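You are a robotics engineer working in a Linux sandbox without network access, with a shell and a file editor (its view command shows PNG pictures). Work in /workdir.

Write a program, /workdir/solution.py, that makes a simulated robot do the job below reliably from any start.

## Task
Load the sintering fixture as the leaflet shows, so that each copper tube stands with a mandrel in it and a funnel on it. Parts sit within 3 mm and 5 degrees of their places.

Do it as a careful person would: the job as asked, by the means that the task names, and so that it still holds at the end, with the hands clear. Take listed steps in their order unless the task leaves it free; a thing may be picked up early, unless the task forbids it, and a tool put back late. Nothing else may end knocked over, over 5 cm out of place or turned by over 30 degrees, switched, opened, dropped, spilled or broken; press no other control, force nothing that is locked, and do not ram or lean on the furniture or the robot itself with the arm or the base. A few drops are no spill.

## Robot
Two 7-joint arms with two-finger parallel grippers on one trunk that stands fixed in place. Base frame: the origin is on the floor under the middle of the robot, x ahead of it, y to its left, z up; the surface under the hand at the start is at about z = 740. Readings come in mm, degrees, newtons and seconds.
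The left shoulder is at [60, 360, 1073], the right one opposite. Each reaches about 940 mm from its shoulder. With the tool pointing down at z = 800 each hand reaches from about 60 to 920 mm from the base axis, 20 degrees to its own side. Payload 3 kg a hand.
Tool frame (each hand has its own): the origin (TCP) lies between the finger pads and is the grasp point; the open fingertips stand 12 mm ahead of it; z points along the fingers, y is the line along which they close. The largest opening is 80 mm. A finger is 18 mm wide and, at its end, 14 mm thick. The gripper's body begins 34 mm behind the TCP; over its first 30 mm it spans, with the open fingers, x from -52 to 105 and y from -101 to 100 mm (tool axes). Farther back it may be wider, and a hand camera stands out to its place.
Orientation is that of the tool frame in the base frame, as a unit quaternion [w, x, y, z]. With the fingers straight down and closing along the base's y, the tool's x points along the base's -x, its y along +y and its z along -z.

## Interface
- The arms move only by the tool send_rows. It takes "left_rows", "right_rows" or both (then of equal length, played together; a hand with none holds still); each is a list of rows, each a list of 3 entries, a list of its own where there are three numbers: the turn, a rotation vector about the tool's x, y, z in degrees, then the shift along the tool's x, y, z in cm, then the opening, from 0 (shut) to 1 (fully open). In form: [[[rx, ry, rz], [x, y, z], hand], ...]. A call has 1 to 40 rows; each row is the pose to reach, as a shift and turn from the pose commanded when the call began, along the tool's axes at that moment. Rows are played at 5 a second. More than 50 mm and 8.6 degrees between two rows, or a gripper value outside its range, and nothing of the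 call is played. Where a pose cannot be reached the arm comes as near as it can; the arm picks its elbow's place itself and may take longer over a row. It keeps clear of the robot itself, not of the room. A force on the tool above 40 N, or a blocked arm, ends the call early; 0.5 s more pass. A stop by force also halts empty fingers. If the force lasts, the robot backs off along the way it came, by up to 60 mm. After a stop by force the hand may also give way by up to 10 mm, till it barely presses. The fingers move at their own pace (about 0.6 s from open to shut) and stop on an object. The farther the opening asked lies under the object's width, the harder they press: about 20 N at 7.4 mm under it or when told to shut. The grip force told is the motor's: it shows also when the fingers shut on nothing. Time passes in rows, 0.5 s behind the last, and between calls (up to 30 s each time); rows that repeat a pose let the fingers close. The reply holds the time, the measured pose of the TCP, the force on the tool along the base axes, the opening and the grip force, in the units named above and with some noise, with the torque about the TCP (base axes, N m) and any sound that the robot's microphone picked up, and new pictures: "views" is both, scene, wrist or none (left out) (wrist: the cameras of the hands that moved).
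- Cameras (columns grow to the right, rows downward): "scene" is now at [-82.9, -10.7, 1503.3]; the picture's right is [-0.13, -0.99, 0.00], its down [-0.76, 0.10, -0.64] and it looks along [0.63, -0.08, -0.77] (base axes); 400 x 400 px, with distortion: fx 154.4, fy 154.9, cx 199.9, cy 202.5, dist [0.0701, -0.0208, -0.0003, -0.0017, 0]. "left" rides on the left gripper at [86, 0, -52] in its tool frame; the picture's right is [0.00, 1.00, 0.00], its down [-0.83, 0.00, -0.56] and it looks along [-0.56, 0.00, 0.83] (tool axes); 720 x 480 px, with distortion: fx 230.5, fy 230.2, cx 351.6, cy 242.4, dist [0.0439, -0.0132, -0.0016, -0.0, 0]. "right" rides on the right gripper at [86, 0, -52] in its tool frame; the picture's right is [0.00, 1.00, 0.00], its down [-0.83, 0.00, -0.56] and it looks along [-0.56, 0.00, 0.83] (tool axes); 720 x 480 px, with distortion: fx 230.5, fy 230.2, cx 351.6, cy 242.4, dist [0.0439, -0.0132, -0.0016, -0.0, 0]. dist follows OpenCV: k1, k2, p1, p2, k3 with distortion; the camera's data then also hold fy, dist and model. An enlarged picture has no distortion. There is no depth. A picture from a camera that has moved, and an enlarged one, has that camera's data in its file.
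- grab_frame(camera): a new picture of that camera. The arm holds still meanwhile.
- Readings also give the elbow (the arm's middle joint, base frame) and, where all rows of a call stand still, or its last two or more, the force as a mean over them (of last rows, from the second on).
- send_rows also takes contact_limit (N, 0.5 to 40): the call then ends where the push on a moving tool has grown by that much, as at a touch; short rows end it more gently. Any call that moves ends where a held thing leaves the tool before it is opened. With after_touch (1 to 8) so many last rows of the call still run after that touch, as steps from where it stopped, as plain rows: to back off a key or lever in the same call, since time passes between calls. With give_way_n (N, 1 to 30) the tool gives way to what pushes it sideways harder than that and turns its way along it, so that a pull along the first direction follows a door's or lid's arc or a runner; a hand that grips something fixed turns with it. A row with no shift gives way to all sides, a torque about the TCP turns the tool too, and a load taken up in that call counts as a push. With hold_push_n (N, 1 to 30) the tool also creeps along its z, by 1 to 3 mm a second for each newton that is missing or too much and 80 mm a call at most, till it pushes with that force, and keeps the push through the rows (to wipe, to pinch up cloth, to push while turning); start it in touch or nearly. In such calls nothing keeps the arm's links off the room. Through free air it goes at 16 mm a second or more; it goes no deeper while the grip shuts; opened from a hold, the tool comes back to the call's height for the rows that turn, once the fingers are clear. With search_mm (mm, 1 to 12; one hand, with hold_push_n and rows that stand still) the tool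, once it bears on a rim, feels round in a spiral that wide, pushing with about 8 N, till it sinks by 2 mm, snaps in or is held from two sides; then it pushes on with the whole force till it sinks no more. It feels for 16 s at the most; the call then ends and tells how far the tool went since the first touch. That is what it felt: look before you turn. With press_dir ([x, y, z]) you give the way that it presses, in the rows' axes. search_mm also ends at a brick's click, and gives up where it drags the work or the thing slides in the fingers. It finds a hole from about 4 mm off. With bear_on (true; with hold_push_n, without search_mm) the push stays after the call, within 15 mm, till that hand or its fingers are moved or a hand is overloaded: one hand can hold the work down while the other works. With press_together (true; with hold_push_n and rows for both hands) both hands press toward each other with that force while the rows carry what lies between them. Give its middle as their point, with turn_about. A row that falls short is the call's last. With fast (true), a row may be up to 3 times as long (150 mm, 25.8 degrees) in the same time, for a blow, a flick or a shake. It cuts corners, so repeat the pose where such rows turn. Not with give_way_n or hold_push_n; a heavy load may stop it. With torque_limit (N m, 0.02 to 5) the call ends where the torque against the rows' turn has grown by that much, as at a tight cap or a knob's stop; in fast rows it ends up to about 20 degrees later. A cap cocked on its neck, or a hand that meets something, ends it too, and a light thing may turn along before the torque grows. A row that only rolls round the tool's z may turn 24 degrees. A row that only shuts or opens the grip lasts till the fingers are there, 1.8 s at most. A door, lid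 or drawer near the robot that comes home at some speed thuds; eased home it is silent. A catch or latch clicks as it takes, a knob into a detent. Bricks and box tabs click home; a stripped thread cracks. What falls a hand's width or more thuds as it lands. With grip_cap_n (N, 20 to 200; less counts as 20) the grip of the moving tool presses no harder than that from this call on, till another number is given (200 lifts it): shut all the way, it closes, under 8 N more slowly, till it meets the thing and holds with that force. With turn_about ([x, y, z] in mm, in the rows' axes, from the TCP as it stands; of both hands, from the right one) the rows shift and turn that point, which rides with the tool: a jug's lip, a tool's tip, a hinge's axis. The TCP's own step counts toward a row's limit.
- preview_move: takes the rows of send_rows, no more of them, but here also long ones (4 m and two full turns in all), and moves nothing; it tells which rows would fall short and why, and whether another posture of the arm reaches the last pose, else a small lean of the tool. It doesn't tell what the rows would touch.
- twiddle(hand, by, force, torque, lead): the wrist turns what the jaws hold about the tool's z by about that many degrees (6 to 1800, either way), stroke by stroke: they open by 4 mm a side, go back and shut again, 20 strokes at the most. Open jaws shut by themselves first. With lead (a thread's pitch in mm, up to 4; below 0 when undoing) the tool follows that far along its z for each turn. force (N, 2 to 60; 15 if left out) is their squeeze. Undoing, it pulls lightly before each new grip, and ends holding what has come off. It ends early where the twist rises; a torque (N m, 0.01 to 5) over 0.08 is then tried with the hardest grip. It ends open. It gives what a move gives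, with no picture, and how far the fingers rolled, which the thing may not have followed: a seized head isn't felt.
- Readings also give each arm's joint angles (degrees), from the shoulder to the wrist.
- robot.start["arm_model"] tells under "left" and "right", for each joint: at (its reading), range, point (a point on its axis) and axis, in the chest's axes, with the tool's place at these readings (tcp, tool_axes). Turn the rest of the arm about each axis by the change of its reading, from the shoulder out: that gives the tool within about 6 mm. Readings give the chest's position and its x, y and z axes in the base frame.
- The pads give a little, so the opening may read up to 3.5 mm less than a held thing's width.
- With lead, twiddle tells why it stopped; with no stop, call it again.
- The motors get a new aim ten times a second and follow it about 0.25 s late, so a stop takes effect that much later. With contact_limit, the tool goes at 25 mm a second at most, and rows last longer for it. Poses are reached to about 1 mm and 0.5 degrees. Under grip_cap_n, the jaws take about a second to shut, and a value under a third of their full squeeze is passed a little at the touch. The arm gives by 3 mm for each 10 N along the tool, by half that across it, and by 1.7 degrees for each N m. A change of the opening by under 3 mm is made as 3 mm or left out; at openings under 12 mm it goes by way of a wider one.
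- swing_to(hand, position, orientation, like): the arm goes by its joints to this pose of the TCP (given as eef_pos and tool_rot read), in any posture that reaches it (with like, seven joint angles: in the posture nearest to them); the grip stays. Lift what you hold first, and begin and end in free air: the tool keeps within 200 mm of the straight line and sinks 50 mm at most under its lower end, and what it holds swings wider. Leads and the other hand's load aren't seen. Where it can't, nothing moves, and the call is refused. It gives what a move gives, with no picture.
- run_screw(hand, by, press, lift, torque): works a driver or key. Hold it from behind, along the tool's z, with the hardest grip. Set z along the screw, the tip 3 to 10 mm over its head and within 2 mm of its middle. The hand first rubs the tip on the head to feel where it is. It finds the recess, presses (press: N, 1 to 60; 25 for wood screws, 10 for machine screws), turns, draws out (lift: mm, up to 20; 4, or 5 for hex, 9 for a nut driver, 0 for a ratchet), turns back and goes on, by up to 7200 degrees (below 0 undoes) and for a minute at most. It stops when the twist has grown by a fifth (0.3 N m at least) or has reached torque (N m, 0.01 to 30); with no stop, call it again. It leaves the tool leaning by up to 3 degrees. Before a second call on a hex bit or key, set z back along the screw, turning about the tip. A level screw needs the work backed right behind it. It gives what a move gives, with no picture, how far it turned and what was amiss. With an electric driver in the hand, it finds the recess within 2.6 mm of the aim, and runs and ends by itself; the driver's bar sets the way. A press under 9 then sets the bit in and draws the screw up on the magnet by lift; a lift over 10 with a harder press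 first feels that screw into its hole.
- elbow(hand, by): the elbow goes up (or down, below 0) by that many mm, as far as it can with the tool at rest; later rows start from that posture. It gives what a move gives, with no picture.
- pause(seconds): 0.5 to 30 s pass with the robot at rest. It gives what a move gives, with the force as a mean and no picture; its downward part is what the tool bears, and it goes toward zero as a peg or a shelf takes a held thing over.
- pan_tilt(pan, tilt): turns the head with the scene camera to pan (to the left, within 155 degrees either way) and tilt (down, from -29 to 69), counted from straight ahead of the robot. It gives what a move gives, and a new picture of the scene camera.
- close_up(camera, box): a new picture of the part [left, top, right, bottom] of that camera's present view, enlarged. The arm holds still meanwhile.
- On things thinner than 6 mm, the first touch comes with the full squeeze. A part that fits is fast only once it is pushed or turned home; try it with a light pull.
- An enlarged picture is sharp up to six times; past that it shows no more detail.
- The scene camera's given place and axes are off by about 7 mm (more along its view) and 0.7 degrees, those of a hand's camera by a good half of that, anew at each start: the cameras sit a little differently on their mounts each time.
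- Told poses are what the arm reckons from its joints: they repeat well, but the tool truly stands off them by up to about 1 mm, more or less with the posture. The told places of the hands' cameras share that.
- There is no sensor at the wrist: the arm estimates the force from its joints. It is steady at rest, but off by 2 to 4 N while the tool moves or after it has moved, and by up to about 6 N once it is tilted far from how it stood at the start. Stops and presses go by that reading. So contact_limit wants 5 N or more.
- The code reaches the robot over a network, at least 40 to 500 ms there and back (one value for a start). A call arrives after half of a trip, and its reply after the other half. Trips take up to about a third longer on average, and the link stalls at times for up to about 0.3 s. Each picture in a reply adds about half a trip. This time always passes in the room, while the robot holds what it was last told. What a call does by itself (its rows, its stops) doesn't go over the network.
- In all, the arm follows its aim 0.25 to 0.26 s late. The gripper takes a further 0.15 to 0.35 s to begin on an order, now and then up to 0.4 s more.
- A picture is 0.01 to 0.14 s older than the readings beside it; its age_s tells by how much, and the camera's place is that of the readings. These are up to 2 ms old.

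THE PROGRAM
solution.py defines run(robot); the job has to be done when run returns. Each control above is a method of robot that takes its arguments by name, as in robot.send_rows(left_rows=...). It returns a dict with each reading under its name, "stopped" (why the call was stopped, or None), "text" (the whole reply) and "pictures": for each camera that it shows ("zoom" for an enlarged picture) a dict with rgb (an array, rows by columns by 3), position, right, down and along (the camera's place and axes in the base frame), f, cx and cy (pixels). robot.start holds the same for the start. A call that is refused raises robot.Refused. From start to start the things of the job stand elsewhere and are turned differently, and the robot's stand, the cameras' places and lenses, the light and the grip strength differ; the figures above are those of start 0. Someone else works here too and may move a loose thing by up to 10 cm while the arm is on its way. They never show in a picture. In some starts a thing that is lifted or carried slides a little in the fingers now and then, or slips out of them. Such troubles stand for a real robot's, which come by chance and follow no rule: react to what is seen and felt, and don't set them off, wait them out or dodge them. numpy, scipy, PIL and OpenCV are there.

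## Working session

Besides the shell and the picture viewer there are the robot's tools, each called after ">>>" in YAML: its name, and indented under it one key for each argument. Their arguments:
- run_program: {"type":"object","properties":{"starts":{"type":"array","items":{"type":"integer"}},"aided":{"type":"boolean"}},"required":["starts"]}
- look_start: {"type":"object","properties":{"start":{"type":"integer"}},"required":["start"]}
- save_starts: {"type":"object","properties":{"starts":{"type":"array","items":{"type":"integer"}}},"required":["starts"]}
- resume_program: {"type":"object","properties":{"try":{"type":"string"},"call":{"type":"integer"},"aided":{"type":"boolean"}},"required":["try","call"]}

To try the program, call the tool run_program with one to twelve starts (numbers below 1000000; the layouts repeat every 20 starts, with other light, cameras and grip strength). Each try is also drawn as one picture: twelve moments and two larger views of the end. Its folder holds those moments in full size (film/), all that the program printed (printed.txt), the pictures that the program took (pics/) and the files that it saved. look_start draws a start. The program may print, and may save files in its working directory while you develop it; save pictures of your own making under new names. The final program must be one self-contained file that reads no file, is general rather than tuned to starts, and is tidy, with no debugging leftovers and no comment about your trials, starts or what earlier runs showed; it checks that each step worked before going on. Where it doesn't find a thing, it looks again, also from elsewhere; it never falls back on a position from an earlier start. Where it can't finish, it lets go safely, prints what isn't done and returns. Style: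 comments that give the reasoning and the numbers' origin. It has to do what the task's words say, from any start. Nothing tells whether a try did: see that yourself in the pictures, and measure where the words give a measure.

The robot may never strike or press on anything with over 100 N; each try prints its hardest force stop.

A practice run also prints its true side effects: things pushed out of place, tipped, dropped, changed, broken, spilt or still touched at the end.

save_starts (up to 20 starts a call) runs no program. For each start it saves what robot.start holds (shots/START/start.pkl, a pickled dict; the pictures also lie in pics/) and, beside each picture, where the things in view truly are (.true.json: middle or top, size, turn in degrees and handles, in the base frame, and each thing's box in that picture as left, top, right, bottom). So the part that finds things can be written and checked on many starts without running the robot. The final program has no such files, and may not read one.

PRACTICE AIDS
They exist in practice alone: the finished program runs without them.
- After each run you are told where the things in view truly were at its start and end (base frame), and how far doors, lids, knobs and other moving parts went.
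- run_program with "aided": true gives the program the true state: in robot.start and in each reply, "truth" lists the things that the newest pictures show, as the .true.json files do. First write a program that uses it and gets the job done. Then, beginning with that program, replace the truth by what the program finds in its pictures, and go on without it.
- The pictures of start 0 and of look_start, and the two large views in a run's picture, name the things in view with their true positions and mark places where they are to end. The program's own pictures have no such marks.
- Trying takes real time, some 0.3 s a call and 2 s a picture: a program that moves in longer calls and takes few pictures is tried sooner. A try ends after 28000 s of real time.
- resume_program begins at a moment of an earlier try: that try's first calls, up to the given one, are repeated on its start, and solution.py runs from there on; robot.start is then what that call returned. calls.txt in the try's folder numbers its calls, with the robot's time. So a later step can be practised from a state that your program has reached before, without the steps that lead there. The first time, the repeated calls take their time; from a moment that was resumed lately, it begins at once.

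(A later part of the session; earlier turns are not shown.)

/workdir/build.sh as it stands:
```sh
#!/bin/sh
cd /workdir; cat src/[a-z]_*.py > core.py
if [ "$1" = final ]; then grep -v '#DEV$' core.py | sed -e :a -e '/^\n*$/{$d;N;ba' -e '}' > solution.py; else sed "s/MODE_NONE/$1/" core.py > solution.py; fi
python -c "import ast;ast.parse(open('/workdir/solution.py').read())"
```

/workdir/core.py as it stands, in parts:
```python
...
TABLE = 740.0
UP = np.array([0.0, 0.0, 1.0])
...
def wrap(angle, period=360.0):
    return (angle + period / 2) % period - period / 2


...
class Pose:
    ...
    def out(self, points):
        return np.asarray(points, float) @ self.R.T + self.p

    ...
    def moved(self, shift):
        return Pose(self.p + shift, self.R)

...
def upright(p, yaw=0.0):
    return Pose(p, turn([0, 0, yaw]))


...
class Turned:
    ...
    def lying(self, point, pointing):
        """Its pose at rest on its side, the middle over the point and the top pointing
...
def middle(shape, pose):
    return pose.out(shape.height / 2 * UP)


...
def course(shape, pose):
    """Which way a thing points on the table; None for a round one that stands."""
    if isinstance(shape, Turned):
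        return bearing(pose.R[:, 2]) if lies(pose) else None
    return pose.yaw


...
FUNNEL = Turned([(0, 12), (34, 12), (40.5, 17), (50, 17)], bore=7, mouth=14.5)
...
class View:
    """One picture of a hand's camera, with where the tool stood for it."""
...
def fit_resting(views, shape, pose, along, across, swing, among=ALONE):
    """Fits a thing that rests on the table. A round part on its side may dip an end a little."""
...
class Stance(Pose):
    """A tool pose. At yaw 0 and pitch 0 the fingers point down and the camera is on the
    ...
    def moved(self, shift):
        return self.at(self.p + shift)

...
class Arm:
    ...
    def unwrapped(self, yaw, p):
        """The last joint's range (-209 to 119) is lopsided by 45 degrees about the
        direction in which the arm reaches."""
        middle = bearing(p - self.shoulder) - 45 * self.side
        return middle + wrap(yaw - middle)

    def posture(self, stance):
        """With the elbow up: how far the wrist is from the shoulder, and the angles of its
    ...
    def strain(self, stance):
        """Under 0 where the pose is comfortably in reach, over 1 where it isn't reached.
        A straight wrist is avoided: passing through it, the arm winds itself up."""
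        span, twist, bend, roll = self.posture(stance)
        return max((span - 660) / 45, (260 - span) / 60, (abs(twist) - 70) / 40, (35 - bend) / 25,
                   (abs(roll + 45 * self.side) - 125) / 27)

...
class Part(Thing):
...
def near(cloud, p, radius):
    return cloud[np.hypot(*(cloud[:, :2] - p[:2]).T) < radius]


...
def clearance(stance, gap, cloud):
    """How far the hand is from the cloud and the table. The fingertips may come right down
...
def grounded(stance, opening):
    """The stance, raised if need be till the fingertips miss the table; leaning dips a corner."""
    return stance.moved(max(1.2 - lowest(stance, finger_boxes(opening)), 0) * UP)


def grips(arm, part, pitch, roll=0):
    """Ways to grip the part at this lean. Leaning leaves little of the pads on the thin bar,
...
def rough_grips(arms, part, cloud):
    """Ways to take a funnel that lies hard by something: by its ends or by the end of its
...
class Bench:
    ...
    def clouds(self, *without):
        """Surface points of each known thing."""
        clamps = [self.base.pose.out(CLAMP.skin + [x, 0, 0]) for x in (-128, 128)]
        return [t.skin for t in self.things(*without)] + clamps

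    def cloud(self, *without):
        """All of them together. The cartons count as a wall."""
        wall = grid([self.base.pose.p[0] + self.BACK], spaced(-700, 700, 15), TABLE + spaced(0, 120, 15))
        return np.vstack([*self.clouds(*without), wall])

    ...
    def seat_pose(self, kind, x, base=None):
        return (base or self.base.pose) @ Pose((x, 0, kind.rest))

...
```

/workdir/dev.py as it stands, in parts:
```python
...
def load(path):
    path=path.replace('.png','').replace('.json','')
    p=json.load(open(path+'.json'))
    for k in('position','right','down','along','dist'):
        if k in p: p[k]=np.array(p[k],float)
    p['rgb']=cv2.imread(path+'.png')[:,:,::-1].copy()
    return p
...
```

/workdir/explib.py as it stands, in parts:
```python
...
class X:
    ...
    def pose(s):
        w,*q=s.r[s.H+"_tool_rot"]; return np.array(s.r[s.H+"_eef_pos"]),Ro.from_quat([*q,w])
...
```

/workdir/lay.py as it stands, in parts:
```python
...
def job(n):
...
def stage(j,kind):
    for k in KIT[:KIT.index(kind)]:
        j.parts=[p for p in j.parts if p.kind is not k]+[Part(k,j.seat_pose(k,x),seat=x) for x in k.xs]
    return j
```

View /workdir/runs/088_start95/film.png

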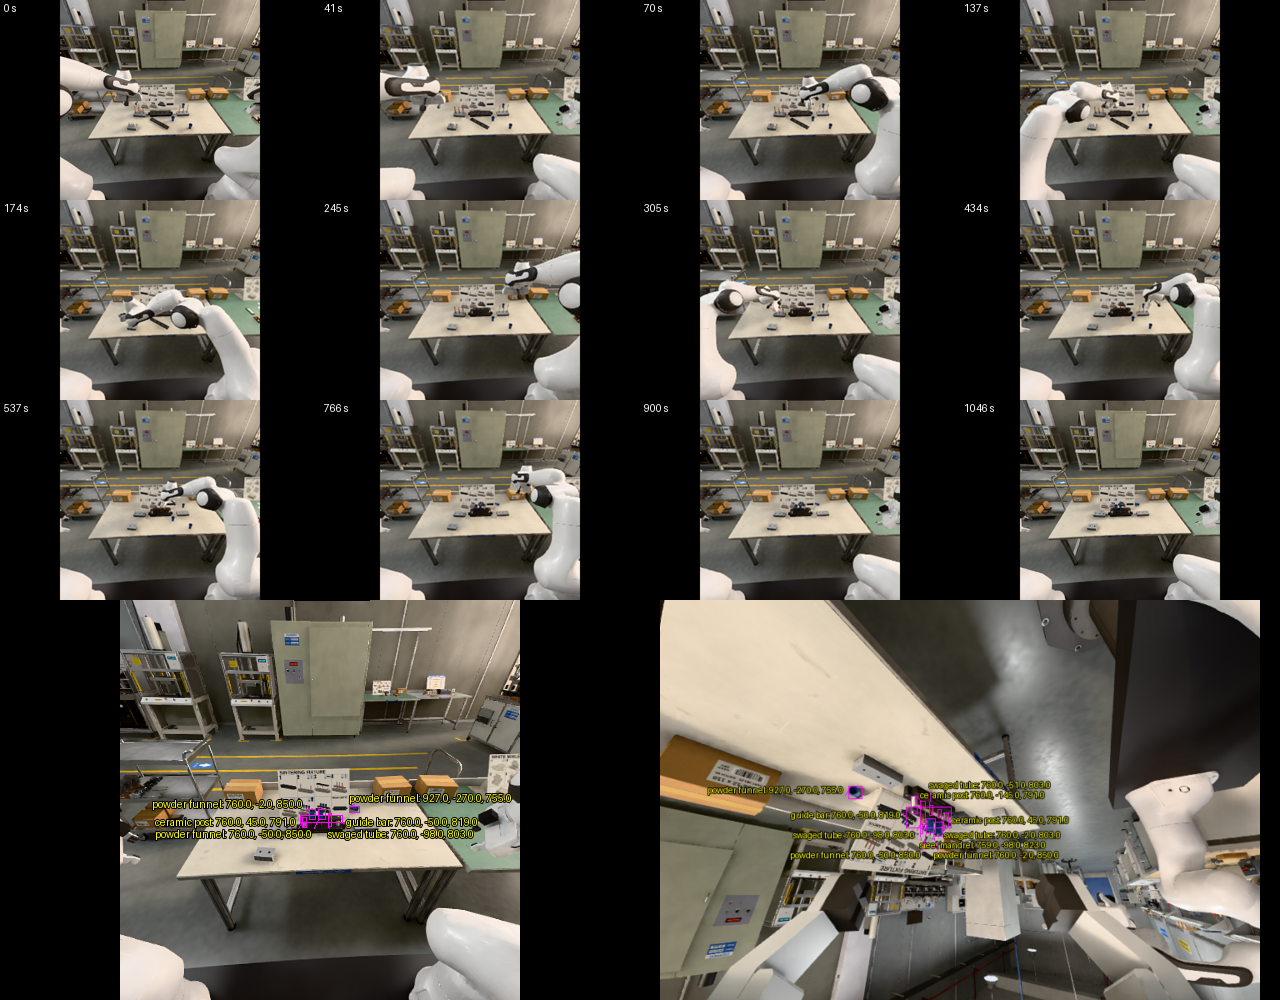

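```bash
cd /workdir && cat replay.py; echo ------; cat lay.py; echo ------; cat mc.py; echo -----; cat src/z_dev.py; ls runs/088_start95/pics | awk -F_ '$1>325 && $1<350' | grep png
```

```text
"""Replays a recording against the current code, as long as the calls agree in kind."""
import rv,sys,time,core,numpy as np
class End(Exception): pass
class Robot:
    Refused=KeyError
    def __init__(s,run,upto): s.run=run; s.start,s.calls,_=rv.rec(run); s.i=0; s.upto=upto
    def __getattr__(s,name):
        def call(**k):
            if s.i>=min(s.upto,len(s.calls)) or s.calls[s.i][0]!=name: raise End
            r=s.calls[s.i][2]; s.i+=1; core._N[0]=s.i
            return {**r,'pictures':{c:{**p,'n':s.i,'rgb':rv.pic(s.run,s.i)[:,:,::-1].copy()} for c,p in r['pictures'].items()}}
        return call
def job(run,upto=999):
    core._LOG.clear(); core._TAGS.clear(); j=core.Job(Robot(run,upto))
    try: j.work()
    except End: pass
    except core.GiveUp as e: print(e)
    return j
if __name__=='__main__':
    import resource
    for run in sys.argv[2:]:
        t=time.time(); job(run,int(sys.argv[1])); print(run,round(time.time()-t),'s',resource.getrusage(0).ru_maxrss//1024,'MB'); print('\n'.join(core._LOG))
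------
"""A Job filled from a layout's truth."""
import json,glob,replay,core
from core import *
BC={0:(610,-50),1:(710,50),2:(660,-150),3:(660,-50),4:(660,0),5:(710,-100),6:(660,-50),7:(710,50),8:(610,-100),9:(710,-50),10:(560,50),11:(660,0),12:(710,0),13:(710,-50),14:(610,-50),15:(760,-50),16:(660,50),17:(710,0),18:(710,-50),19:(710,0)}
def job(n):
    j=Job(replay.Robot('019_start31',0)); T={}
    for f in glob.glob(f'/workdir/shots/{n}/pics/*.true.json'):
        for t in json.load(open(f))['things']: T[t['name'],*t['centre']]=t
    j.base.pose=upright([*BC[n],TABLE],90); S={'post stand':POSTS,'tube stand':TUBES,'mandrel stand':MANDRELS}
    for t in T.values():
        P=upright([*t['centre'][:2],TABLE],t['yaw'])
        if t['name'] in S: k=S[t['name']]; j.stands[k].pose=P; j.parts+=[Part(k,P@h,h) for h in k.holes]
        if t['name']=='guide bar': j.parts.append(Part(BARS,P))
        if 'funnel' in t['name']: j.parts.append(Part(FUNNELS,P))
        if 'leaflet' in t['name']:
            y=-90+wrap(t['yaw']+90,90); j.leaflet.pose=upright(P.p-turn([0,0,y])[:,1]*97,y)
    L=json.load(open('/workdir/leaflets.json')).get(str(n))
    if L: j.leaflet.pose=upright([*L[:2],TABLE],L[2])
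    return j
def stage(j,kind):
    for k in KIT[:KIT.index(kind)]:
        j.parts=[p for p in j.parts if p.kind is not k]+[Part(k,j.seat_pose(k,x),seat=x) for x in k.xs]
    return j
------
"""Random fallen parts: dropped near the carry path, and rolled on till they touch something."""
import lay,core,sys
from core import *
from scipy.spatial import cKDTree
def fallen(n,seed,kind):
    rng=np.random.default_rng([n,seed]); j=lay.stage(lay.job(n),kind); b=j.base.pose.p
    xs=list(rng.permutation(kind.xs)); k=rng.integers(len(xs)); L=j.loose(kind)
    if not L: return None,None
    for x,p in zip(xs[:min(k,len(L)-1)],L): j.parts.remove(p); j.parts.append(Part(kind,j.seat_pose(kind,x),seat=x))
    p=j.loose(kind)[0]; src=p.pose.p.copy(); j.parts.remove(p); c=j.cloud(); T=cKDTree(c[c[:,2]<TABLE+45])
    def gap(pose): return T.query(pose.out(kind.shape.skin))[0].min()
    while True:
        at=src+(b-src)*rng.choice([0,rng.uniform()])+np.r_[rng.normal(0,55,2),0]; at[2]=TABLE; a=rng.uniform(-180,180)
        pose=kind.shape.lying(at,a)
        if not j.vacant(middle(kind.shape,pose)) or gap(pose)<3.5 or j.leaflet.pose.into(at)[1]>0 and abs(j.leaflet.pose.into(at)[0])<220: continue
        s=rng.choice([-1,1])
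        for _ in range(int(rng.exponential(70)/2)):
            a2=a-s*2*np.degrees(1/140)*(kind is FUNNELS)*-1; at2=at+2*s*turn([0,0,a])[:,1]; nxt=kind.shape.lying(at2,a2)
            if gap(nxt)<3: break
            a,at,pose=a2,at2,nxt
        if j.vacant(middle(kind.shape,pose)): break
    p=Part(kind,pose); j.parts.append(p); p.gap=gap(pose)
    return j,p
def pickable(j,p,pose=None):
    q=Part(p.kind,pose or p.pose); around=near(j.cloud(p),q.pose.p,330)
    for pitch in (0,12,-12,24,-24,36,-36,48,-48):
        for arm in j.arms:
            for w in grips(arm,q,pitch):
                if effort(arm,w.stance,w.opening,around,p.kind.rise)<np.inf: return True
    return False
def one(a):
    n,seed,k=a; j,p=fallen(n,seed,KIT[k])
    return j and (n,seed,*(middle(p.shape,p.pose)-j.base.pose.p)[:2],course(p.shape,p.pose),p.gap,pickable(j,p))
if __name__=='__main__':
    from multiprocessing import Pool
    k,N=map(int,sys.argv[1:3])
    with Pool(2) as P: A=np.array([r for r in P.map(one,[(n,s,k) for n in range(20) for s in range(N)]) if r],float)
    np.set_printoptions(suppress=True,precision=0,linewidth=160); np.save(f'mc{k}.npy',A)
    print(len(A),'pickable',A[:,-1].mean(),'touching',(A[:,5]<6).mean(),'pickable if touching',A[A[:,5]<6,-1].mean()); print(A[A[:,-1]==0][:60,:6])
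-----

import pickle, os, traceback  #DEV
_LOG, _TAGS, _N = [], [], [0, 0.0]  #DEV
def log(*a, tag=None, side=None):  #DEV
    def f(x):  #DEV
        if isinstance(x, np.ndarray): return "[" + " ".join(f"{v:.1f}" for v in x) + "]"  #DEV
        return f"{x:.2f}" if isinstance(x, (float, np.floating)) else str(x)  #DEV
    _LOG.append(f"{_N[0]:3d} {_N[1]:5.0f} " + " ".join(f(x) for x in a))  #DEV
    if tag: _TAGS.append(dict(line=_LOG[-1], n=tag[0].lens.get("n"), arm=tag[0].arm.name, gap=tag[0].gap, mount=(tag[0].arm.mount.p, tag[0].arm.mount.R), bias=tag[0].arm.bias, tone=tag[0].arm.table_tone, pose=(tag[1].pose.p, tag[1].pose.R), uv=np.vstack([t.uv for t in tag[1].traces])))  #DEV
    if side: _TAGS[-1]["side"] = dict(n=side.lens.get("n"), arm=side.arm.name, gap=side.gap, mount=(side.arm.mount.p, side.arm.mount.R), bias=side.arm.bias, tone=side.arm.table_tone, told=(side.told.p, side.told.R), uv=tag[1].traces[-1].uv); _TAGS[-1]["uv"] = tag[1].traces[1].uv  #DEV
class _Rec:  #DEV
    def __init__(s, r): s.r, s.start, s.Refused, s.calls = r, r.start, r.Refused, []  #DEV
    def __getattr__(s, name):  #DEV
        def call(**k):  #DEV
            rep = getattr(s.r, name)(**k); _N[0] += 1; _N[1] = rep.get("clock", _N[1])  #DEV
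            for p in (rep.get("pictures") or {}).values(): p["n"] = _N[0]  #DEV
            s.calls.append((name, k, {**rep, "pictures": {c: {a: b for a, b in p.items() if a != "rgb"} for c, p in (rep.get("pictures") or {}).items()}}))  #DEV
            return rep  #DEV
        return call  #DEV
_run = run  #DEV
def run(robot):  #DEV
    rec = _Rec(robot)  #DEV
    try: _run(rec)  #DEV
    except Exception: print(traceback.format_exc()[-900:])  #DEV
    open("log.txt", "w").write("\n".join(_LOG) + "\n"); pickle.dump((rec.start, rec.calls, _TAGS), open("rec.pkl", "wb"))  #DEV
MODE = "MODE_NONE"  #DEV
_RNG = np.random.default_rng()  #DEV
def inject_grip(arm, part):  #DEV
    if "SLIDE" not in MODE or "PIN" in MODE and part.kind is not POSTS: return lambda g: g  #DEV
    most = {POSTS: 13, BARS: 5, TUBES: 20, MANDRELS: 21, FUNNELS: 10}[part.kind]  #DEV
    up, swing = _RNG.uniform(20, 28) if "PIN" in MODE and part.kind is POSTS else _RNG.uniform(0.15, 1) * most, _RNG.choice([0, 0, 1]) * _RNG.uniform(-6, 6)  #DEV
    before = arm.stance  #DEV
    after = Stance(before.p + up * UP, before.heading, before.pitch + swing); arm.go(after, pace=8)  #DEV
    def off(g):  #DEV
        arm.gap = 18 if "PIN" in MODE else arm.gap; log("  inject", up, swing, g.p, turn_of(g.R)); return squared(before.inverse() @ after @ g)  #DEV
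    return off  #DEV
_DROPPED = set()  #DEV
def inject_drop(job, arm, part, goal):  #DEV
    if "DROP" not in MODE or part.kind.name[0] not in MODE or (part.kind in _DROPPED and not (part.kind is FUNNELS and part.pose.tilt < 20 and len(job.empty_seats(FUNNELS)) == 1 and 1 not in _DROPPED and not _DROPPED.add(1))) or (part.kind is FUNNELS and goal.p[2] < 800) or (part.kind.stand and _RNG.random() < 0.4 and job.waiting(part.kind)): return  #DEV
    _DROPPED.add(part.kind); s = arm.stance; cloud = job.cloud()  #DEV
    if not part.kind.stand:  #DEV
        with contextlib.suppress(FellShort): arm.go(Stance(s.p + 10 * UP, s.heading + _RNG.uniform(-10, 10), s.pitch + _RNG.choice([-1, 1]) * (_RNG.uniform(20, 45) if part.kind is FUNNELS else 8)))  #DEV
    elif "EDGE" in MODE: arm.go(Stance(s.p + 6 * circle(12)[_RNG.integers(12)], s.heading, s.pitch + _RNG.uniform(-6, 6)))  #DEV
    else:  #DEV
        for _ in range(300):  #DEV
            p = s.p + np.r_[_RNG.normal(0, 120, 2), 0]; p[2] = TABLE + part.kind.hold * 0.85 + 12  #DEV
            t = Stance(p, arm.unwrapped(_RNG.uniform(-180, 180), p), _RNG.choice([-32, 32])); c = middle(part.shape, t @ part.grip)  #DEV
            if effort(arm, t, 50, cloud, 100) < 4 and job.vacant(c - [80, 0, 0]) and not len(near(cloud, c, 75)): break  #DEV
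        job.travel(arm, t)  #DEV
    log("DROP", part.kind.name, arm.tool.p, arm.tool.p - s.p); arm.grip(part.kind.width + 12); raise Slipped  #DEV
_survey = Job.survey  #DEV
def _inv(job, fallen=True):  #DEV
    _survey(job, fallen); L = [p for p in job.loose(FUNNELS) if lies(p.pose)]  #DEV
    if "INV" not in MODE or not L or 2 in _DROPPED: return  #DEV
    part = L[0]; cloud = job.cloud(part); opts = []  #DEV
    for arm in job.arms:  #DEV
        for w in grips(arm, part, 24):  #DEV
            g = squared(w.stance.inverse() @ part.pose); c = effort(arm, w.stance, 48, cloud, 75)  #DEV
            for spot in job.free_spots(part, 55)[:4]:  #DEV
                for h in range(0, 360, 45):  #DEV
                    t = Stance(spot.p, arm.unwrapped(h, spot.p), -50); t = t.moved((TABLE + 1 - (t @ g).out(FUNNEL.skin)[:, 2].min()) * UP)  #DEV
                    if (t @ g).tilt > 140: opts.append((c + effort(arm, t, 48, cloud, 75), w, t))  #DEV
    c, w, t = min(opts, key=lambda o: o[0]); log("DROP invert", c)  #DEV
    if c < np.inf and job.pick(w):  #DEV
        _DROPPED.add(2); job.travel(w.arm, t.moved(50 * UP)); w.arm.go(t, pace=3, touch=7); job.release(w.arm, 48, 930); job.lost_at = t.p; _survey(job)  #DEV
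Job.survey = _inv  #DEV
_WALL = [False]  #DEV
def inject_rough(job, part, cloud, way):  #DEV
    if not _WALL[0]: return way  #DEV
    ways = [w for w in rough_grips(job.arms, part, cloud) if w.cost < 6]; return ways[_RNG.integers(len(ways))] if ways else way  #DEV
def _pickable(job, q, cloud):  #DEV
    around = near(cloud, q.pose.p, 330)  #DEV
    return any(effort(a, w.stance, w.opening, around, 75) < np.inf for p in (0, 12, -12, 24, -24, 36, -36, 48, -48) for a in job.arms for w in grips(a, q, p))  #DEV
def inject_wall(job, way, cloud, stance):  #DEV
    if not _WALL[0]: return stance  #DEV
    from scipy.spatial import cKDTree  #DEV
    low = cloud[(cloud[:, 2] < TABLE + 45) & (cloud[:, 0] < job.base.pose.p[0] + 60)]; T = cKDTree(low); g = way.stance.inverse() @ way.part.pose  #DEV
    for _ in range(4000):  #DEV
        p = low[_RNG.integers(len(low))] + _RNG.normal(0, 25, 3); p[2] = way.stance.p[2]  #DEV
        t = Stance(p, way.arm.unwrapped(_RNG.uniform(-180, 180), p), *way.stance.angles[1:]); q = Part(FUNNELS, t @ g)  #DEV
        if job.vacant(middle(FUNNEL, q.pose)) and 5 < T.query(q.skin)[0].min() < 9 and effort(way.arm, t, way.opening, cloud, 75) < 6 and not _pickable(job, q, cloud):  #DEV
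            log("DROP wall", middle(FUNNEL, q.pose), course(FUNNEL, q.pose)); return t  #DEV
    return stance  #DEV
_install = Job.install  #DEV
def _rough(job, kind):  #DEV
    if "ROUGH" in MODE and kind is FUNNELS and len(job.empty_seats(kind)) == 3:  #DEV
        for _ in range(14):  #DEV
            if job.lost_at is not None: job.survey()  #DEV
            L = [p for p in job.loose(FUNNELS) if lies(p.pose)]  #DEV
            if not L:  #DEV
                part = min(job.loose(FUNNELS), key=lambda p: p.pose.p[0]); _DROPPED.clear(); seat = job.seat_pose(FUNNELS, 0)  #DEV
                way = best_way(job.arms, part, seat, job.cloud(part))  #DEV
                if job.pick(way):  #DEV
                    s = way.arm.stance; way.arm.go(Stance(s.p - 25 * UP, s.heading, 24 if s.pitch < 10 else -24)); job.release(way.arm, 48, 930); job.lost_at = s.p  #DEV
                continue  #DEV
            _WALL[0] = _pickable(job, L[0], job.cloud(L[0])); log("DROP pickable", _WALL[0])  #DEV
            if not job.draw_out(L[0]): break  #DEV
        _WALL[0] = False  #DEV
    _install(job, kind)  #DEV
Job.install = _rough  #DEV
329_zoom.png
331_zoom.png
332_zoom.png
338_zoom.png
340_right.png
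342_zoom.png
345_zoom.png
```

```bash
cd /workdir && ls runs/088_start95/pics | grep png | awk -F_ '$1>340 && $1<400' | tr '\n' ' '; python - <<'E'
import cv2,glob,numpy as np
fs=sorted(glob.glob('runs/088_start95/pics/*.png'))
fs=[f for f in fs if int(f.split('/')[-1][:3])>=340][:9]
ims=[cv2.resize(cv2.imread(f),(540,360)) for f in fs]
for im,f in zip(ims,fs): cv2.putText(im,f.split('/')[-1],(5,20),0,0.6,(0,255,255),2)
cv2.imwrite('v.png',np.vstack([np.hstack(ims[i:i+3]) for i in (0,3,6)]))
E
cat leaflets.json
```

```text
342_zoom.png 345_zoom.png 352_right.png 354_right.png 356_right.png 359_right.png 361_right.png 363_right.png 365_right.png 367_right.png 369_right.png 372_right.png 374_right.png 376_right.png 378_right.png 380_right.png 382_right.png 385_right.png 387_right.png 389_right.png 391_right.png 393_right.png 395_right.png 397_right.png 399_right.png {"0": [726.9, -3.9, -107.55], "1": [889.15, 156.25, -96.025], "2": [839.3, -167.7, -84.29], "3": [820.6, 74.65, -87.305], "4": [845.05, 5.35, -102.875], "5": [888.4, 31.9, -99.22], "6": [829.8499999999999, 28.799999999999997, -77.36500000000001], "7": [844.5, 151.4, -86.94], "8": [803.8, -91.9, -92.22], "9": [877.2, -76.1, -96.7], "11": [851.6, 68.6, -99.75], "12": [828.4, -10.0, -91.32], "13": [866.5, -90.2, -90.63], "14": [760.0, -91.7, -94.83], "15": [834.0, -21.5, -89.14], "16": [834.85, 126.1, -94.11], "17": [864.3499999999999, 60.8, -83.285], "18": [873.8, 31.200000000000003, -97.83], "19": [904.9, 60.2, -96.24]}
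```

View /workdir/v.png

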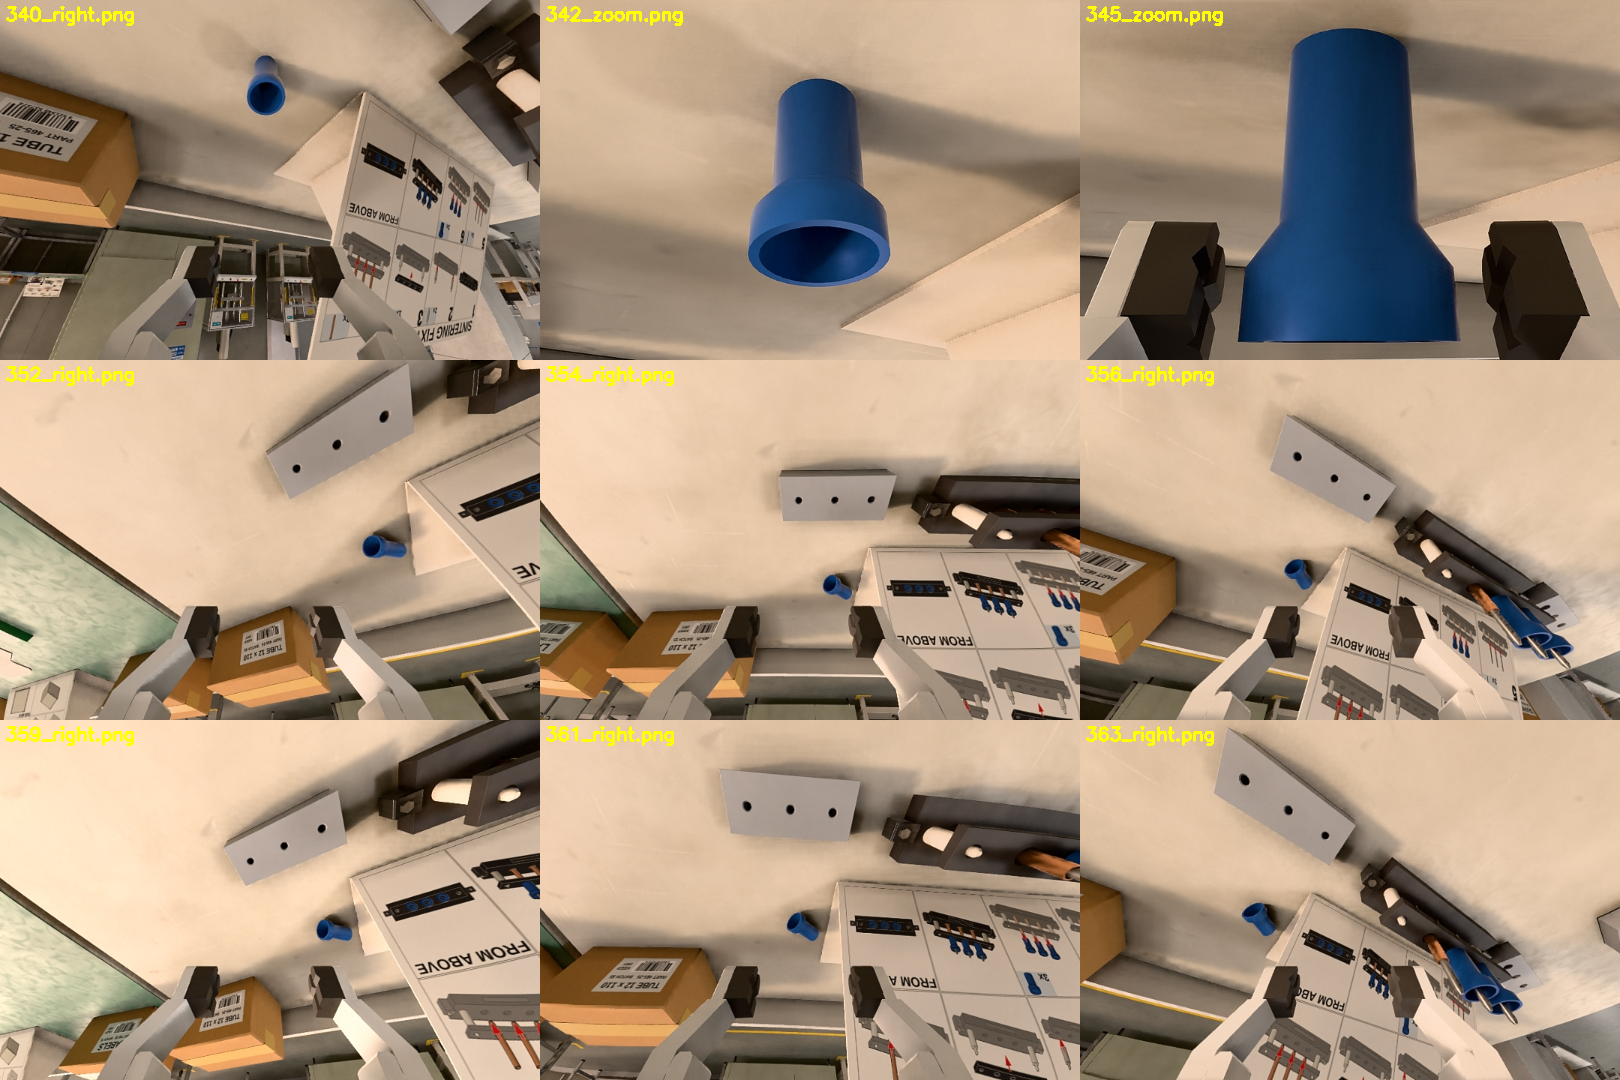

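```bash
cd /workdir && sh build.sh >/dev/null; cp final_v1.py solution.py; cat > t40.py <<'E'
import lay,core,json,cv2
from core import *
j=lay.stage(lay.job(15),FUNNELS)
j.stands[MANDRELS].pose=upright([749,-303,TABLE],-88)
j.parts=[p for p in j.parts if p.kind is not FUNNELS]+[Part(FUNNELS,j.seat_pose(FUNNELS,x),seat=x) for x in (0,48)]
# pointing from a picture
def view(n):
    d=json.load(open(f'runs/088_start95/pics/{n}.json')); d={**d,'rgb':cv2.imread(f'runs/088_start95/pics/{n}.png')[:,:,::-1]}
    a=j.arms[1]; a.gap=48; return View(d,a)
print(json.load(open('runs/088_start95/pics/352_right.json')))
vs=[view(n) for n in ('352_right','354_right','356_right','359_right')]
best=max((fit_resting(vs,FUNNEL,FUNNEL.lying(np.array([927,-270,TABLE]),a),10,10,25) for a in range(0,360,45)),key=lambda f:f.support)
print(middle(FUNNEL,best.pose),course(FUNNEL,best.pose),best.support)
p=Part(FUNNELS,FUNNEL.lying(np.array([927,-270,TABLE]),course(FUNNEL,best.pose))); j.parts.append(p); cloud=j.cloud(p); arm=j.arms[1]
nowall=np.vstack(j.clouds(p))
R=[]
for w in list(rough_grips([arm],p,cloud))+[w for pt in range(-48,49,12) for w in grips(arm,p,pt)]:
    s=w.stance; R.append((*s.angles,w.opening,arm.strain(s),arm.strain(s.moved(75*UP)),clearance(s,w.opening,cloud),clearance(s,w.opening,nowall),*arm.posture(s)))
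R=np.array(R); np.set_printoptions(suppress=True,precision=1,linewidth=160)
ok=R[R[:,7]>1.5]; print(ok[np.argsort(ok[:,4])][:25]); print(); ok=R[R[:,4]<0.9]; print(ok[np.argsort(-ok[:,7])][:15])
E
python t40.py
```

```text
{'position': [694.9, -356.1, 981.5], 'right': [0.4728, 0.8811, -0.0028], 'down': [0.7293, -0.3896, 0.5624], 'along': [0.4945, -0.268, -0.8268], 'f': 230.5, 'cx': 351.6, 'cy': 242.4, 'fy': 230.2, 'dist': [0.0439, -0.0132, -0.0016, -0.0, 0], 'model': 'radial', 'age_s': 0.027}
[ 931.78231456 -267.98498806  755.1865928 ] -130.76678837663806 0.5338536773924333
[[-110.8  -48.     0.    39.7    2.2    1.9    0.     3.   761.1   54.5   59.   -83. ]
 [ 119.2   24.    12.    66.7    2.9    2.7    0.    16.2  791.4   28.1   72.2  125.4]
 [-110.8  -48.    12.    39.7    3.     2.7    0.     7.1  796.2   52.1   73.2  -83.9]
 [-110.8  -36.    12.    39.7    3.1    2.9    0.     6.1  799.7   39.8   72.8  -92.4]
 [ 229.2  -36.     0.    48.     3.2    3.1    3.7    3.7  716.4   40.9   41.2  255.1]
 [ 139.2   24.    12.    60.     3.6    3.5    0.    13.5  822.2   25.    81.7  142.2]
 [ 119.2   24.     0.    66.7    3.8    3.6    0.    12.1  829.7   21.2   82.8  122.9]
 [ 229.2  -48.     0.    48.     3.9    3.9    7.6    7.6  711.8   63.1   38.   276.4]
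 [ -20.8  -24.   -12.    66.7    4.2    4.1    0.     2.7  850.8   20.    89.6  -21.2]
 [ 159.2   24.    12.    66.7    4.2    4.1    0.     4.6  850.8   20.    89.6  158.8]
 [ 139.2   24.     0.    60.     4.3    4.2    0.    12.1  853.7   16.1   89.3  139.8]
 [ 119.2   24.   -12.    66.7    4.6    4.5    0.    16.2  868.7   15.1   94.1  121.4]
 [ 159.2   24.     0.    66.7    4.7    4.6    0.     4.8  871.2    9.7   93.8  156.9]
 [ 139.2   24.   -12.    60.     5.     4.9    0.    13.3  884.7    7.7   98.   138.4]
 [ -20.8  -36.   -12.    66.7    5.2    5.     0.     5.6  891.9   23.9  100.7  -23. ]
 [  29.2  -36.     0.    39.7    5.9    5.8    0.     4.7  926.8  -11.9  105.8   19.5]
 [ -20.8  -48.   -12.    66.7    6.     5.9    0.     8.6  932.2   28.2  111.2  -25.5]
 [  29.2  -36.   -12.    39.7    6.3    6.2    0.    13.1  942.5   -1.6  109.9   18.4]
 [  49.2  -48.   -12.    33.     6.8    6.7    0.     5.8  968.1  -18.6  116.8   34.1]
 [  29.2  -48.     0.    39.7    6.9    6.7    0.     6.   969.7  -15.6  116.6   19.9]
 [  29.2  -48.   -12.    39.7    7.2    7.1    0.     7.1  985.    -4.9  120.4   16.7]]

[]
```

```bash
cd /workdir && cat >> t40.py <<'E'
print('dense')
R=[]; c=near(cloud,p.pose.p,330); cw=near(nowall,p.pose.p,330); C=course(FUNNEL,p.pose)
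for z in (12,25,44):
  point=p.pose.out(z*UP)
  for h in range(-180,180,10):
    for pitch in range(-72,73,12):
        for roll in (-24,-12,0,12,24):
            s=Stance(point,arm.unwrapped(h,point),pitch,roll); sk=wrap(h-C,180)
            op={12:24,25:26,44:34}[z]*abs(np.cos(np.radians(sk)))+50*abs(np.sin(np.radians(sk)))+10
            s=grounded(s,op); st=max(arm.strain(s),arm.strain(s.moved(75*UP)))
            if st<1.1: R.append((z,*s.angles,sk,op,s.p[2]-TABLE,st,clearance(s,op,c),clearance(s,op,cw),*arm.posture(s)))
R=np.array(R); print(len(R)); print(R[np.argsort(-R[:,9])][:30])
E
python t40.py | sed -n '/dense/,$p'
```

```text
dense
199
[[  44.    80.    24.    24.    30.8   64.8   32.1    1.     4.3    4.3  703.8   33.5   27.9   97.5]
 [  44.    70.    24.    24.    20.8   59.5   31.1    0.9    1.9    1.9  698.7   26.4   21.3   82.6]
 [  12.   150.   -36.    24.   -79.2   63.6   30.4    1.1    0.     0.   708.1    2.     9.   153.6]
 [  25.   180.   -36.     0.   -49.2   64.8   16.2    1.1    0.     0.   708.6  -11.4   16.8  164.2]
 [  25.   -50.    24.   -24.    80.8   63.5   31.9    1.1    0.     0.   707.7  -12.5   21.4  -61.2]
 [  25.   200.   -36.   -12.   -29.2   57.1   23.1    1.     0.     0.   705.3  -13.2   14.   178. ]
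 [  25.   190.   -36.   -12.   -39.2   61.8   23.5    1.1    0.     0.   708.8  -29.1   19.2  154. ]
 [  25.   190.   -36.     0.   -39.2   61.8   16.2    1.1    0.     0.   708.3    8.    16.4  191. ]
 [  25.   130.   -24.    24.    80.8   63.5   31.9    1.1    0.     0.   707.7  -12.5   21.4  118.8]
 [  25.   140.   -36.    24.   -89.2   60.3   29.9    1.1    0.     0.   707.6  -20.3   11.2  103.1]
 [  25.   140.   -24.    24.   -89.2   60.3   31.3    1.     0.     0.   706.9    2.6   20.1  141.4]
 [  25.   150.   -36.    12.   -79.2   64.    23.7    1.1    0.     0.   708.9  -29.4   19.3  121.6]
 [  25.   150.   -24.    24.   -79.2   64.    32.     1.1    0.     0.   708.6   16.7   22.6  163.1]
 [  25.   160.   -36.    12.   -69.2   66.    23.9    1.     0.     0.   705.1  -13.7   14.   145.4]
 [  25.   -40.    24.   -24.   -89.2   60.3   31.3    1.     0.     0.   706.9    2.6   20.1  -38.6]
 [  25.   -30.    24.   -24.   -79.2   64.    32.     1.1    0.     0.   708.6   16.7   22.6  -16.9]
 [  25.   170.   -36.    12.   -59.2   66.3   23.9    1.     0.     0.   704.6    9.2   13.4  176.5]
 [  44.  -120.   -36.   -12.    10.8   52.7   22.8    1.1    0.     0.   708.    44.6   31.1  -92. ]
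 [  44.  -120.   -48.   -12.    10.8   52.7   21.4    1.1    0.     0.   708.4   67.1   32.6  -71.1]
 [  44.   220.   -24.   -24.    -9.2   51.6   29.7    0.9    0.     0.   697.1  -21.1   18.9  191.3]
 [  44.   210.   -24.   -24.   -19.2   58.6   31.     0.9    0.     0.   701.4  -30.8   24.6  173.7]
 [  44.   200.   -24.   -12.   -29.2   64.1   24.3    1.1    0.     0.   707.4  -11.8   29.6  183. ]
 [  44.   200.   -24.   -24.   -29.2   64.1   32.     1.     0.     0.   707.2  -35.4   32.1  161.4]
 [  44.   200.   -36.   -12.   -29.2   64.1   23.7    1.     0.     0.   692.7  -13.5    9.8  175.6]
 [  44.   200.   -36.   -24.   -29.2   64.1   30.5    1.     0.     0.   703.2  -47.2   18.6  131. ]
 [  44.   190.   -36.     0.   -39.2   68.    17.3    1.     0.     0.   695.4   11.9   12.1  196.4]
 [  44.   190.   -36.   -12.   -39.2   68.    24.1    0.8    0.     0.   698.1  -32.1   15.4  147.8]
 [  44.   190.   -36.   -24.   -39.2   68.    31.1    1.     0.     0.   703.4  -54.2   26.6  127.7]
 [  44.   180.   -36.     0.   -49.2   70.1   17.3    0.9    0.     0.   695.5  -12.1   12.2  163.2]
 [  44.   180.   -36.   -12.   -49.2   70.1   24.2    0.9    0.     0.   702.1  -41.5   22.6  133.3]]
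```

```bash
cd /workdir && sh build.sh && grep -c '#DEV' solution.py && grep -n '^MODE' solution.py && cat lg.sh
```

```text
133
1896:MODE = ""  #DEV
#!/bin/sh
# lg.sh run from to
grep -v "stand?\|loose?\|still?\| cal \|DRIFT\| seat \|  stand \|tube top\|  last" runs/$1/log.txt | awk -v a=${2:-0} -v b=${3:-9999} '$1>=a && $1<=b' | awk '{$2=""; print}' | cut -c1-120
```

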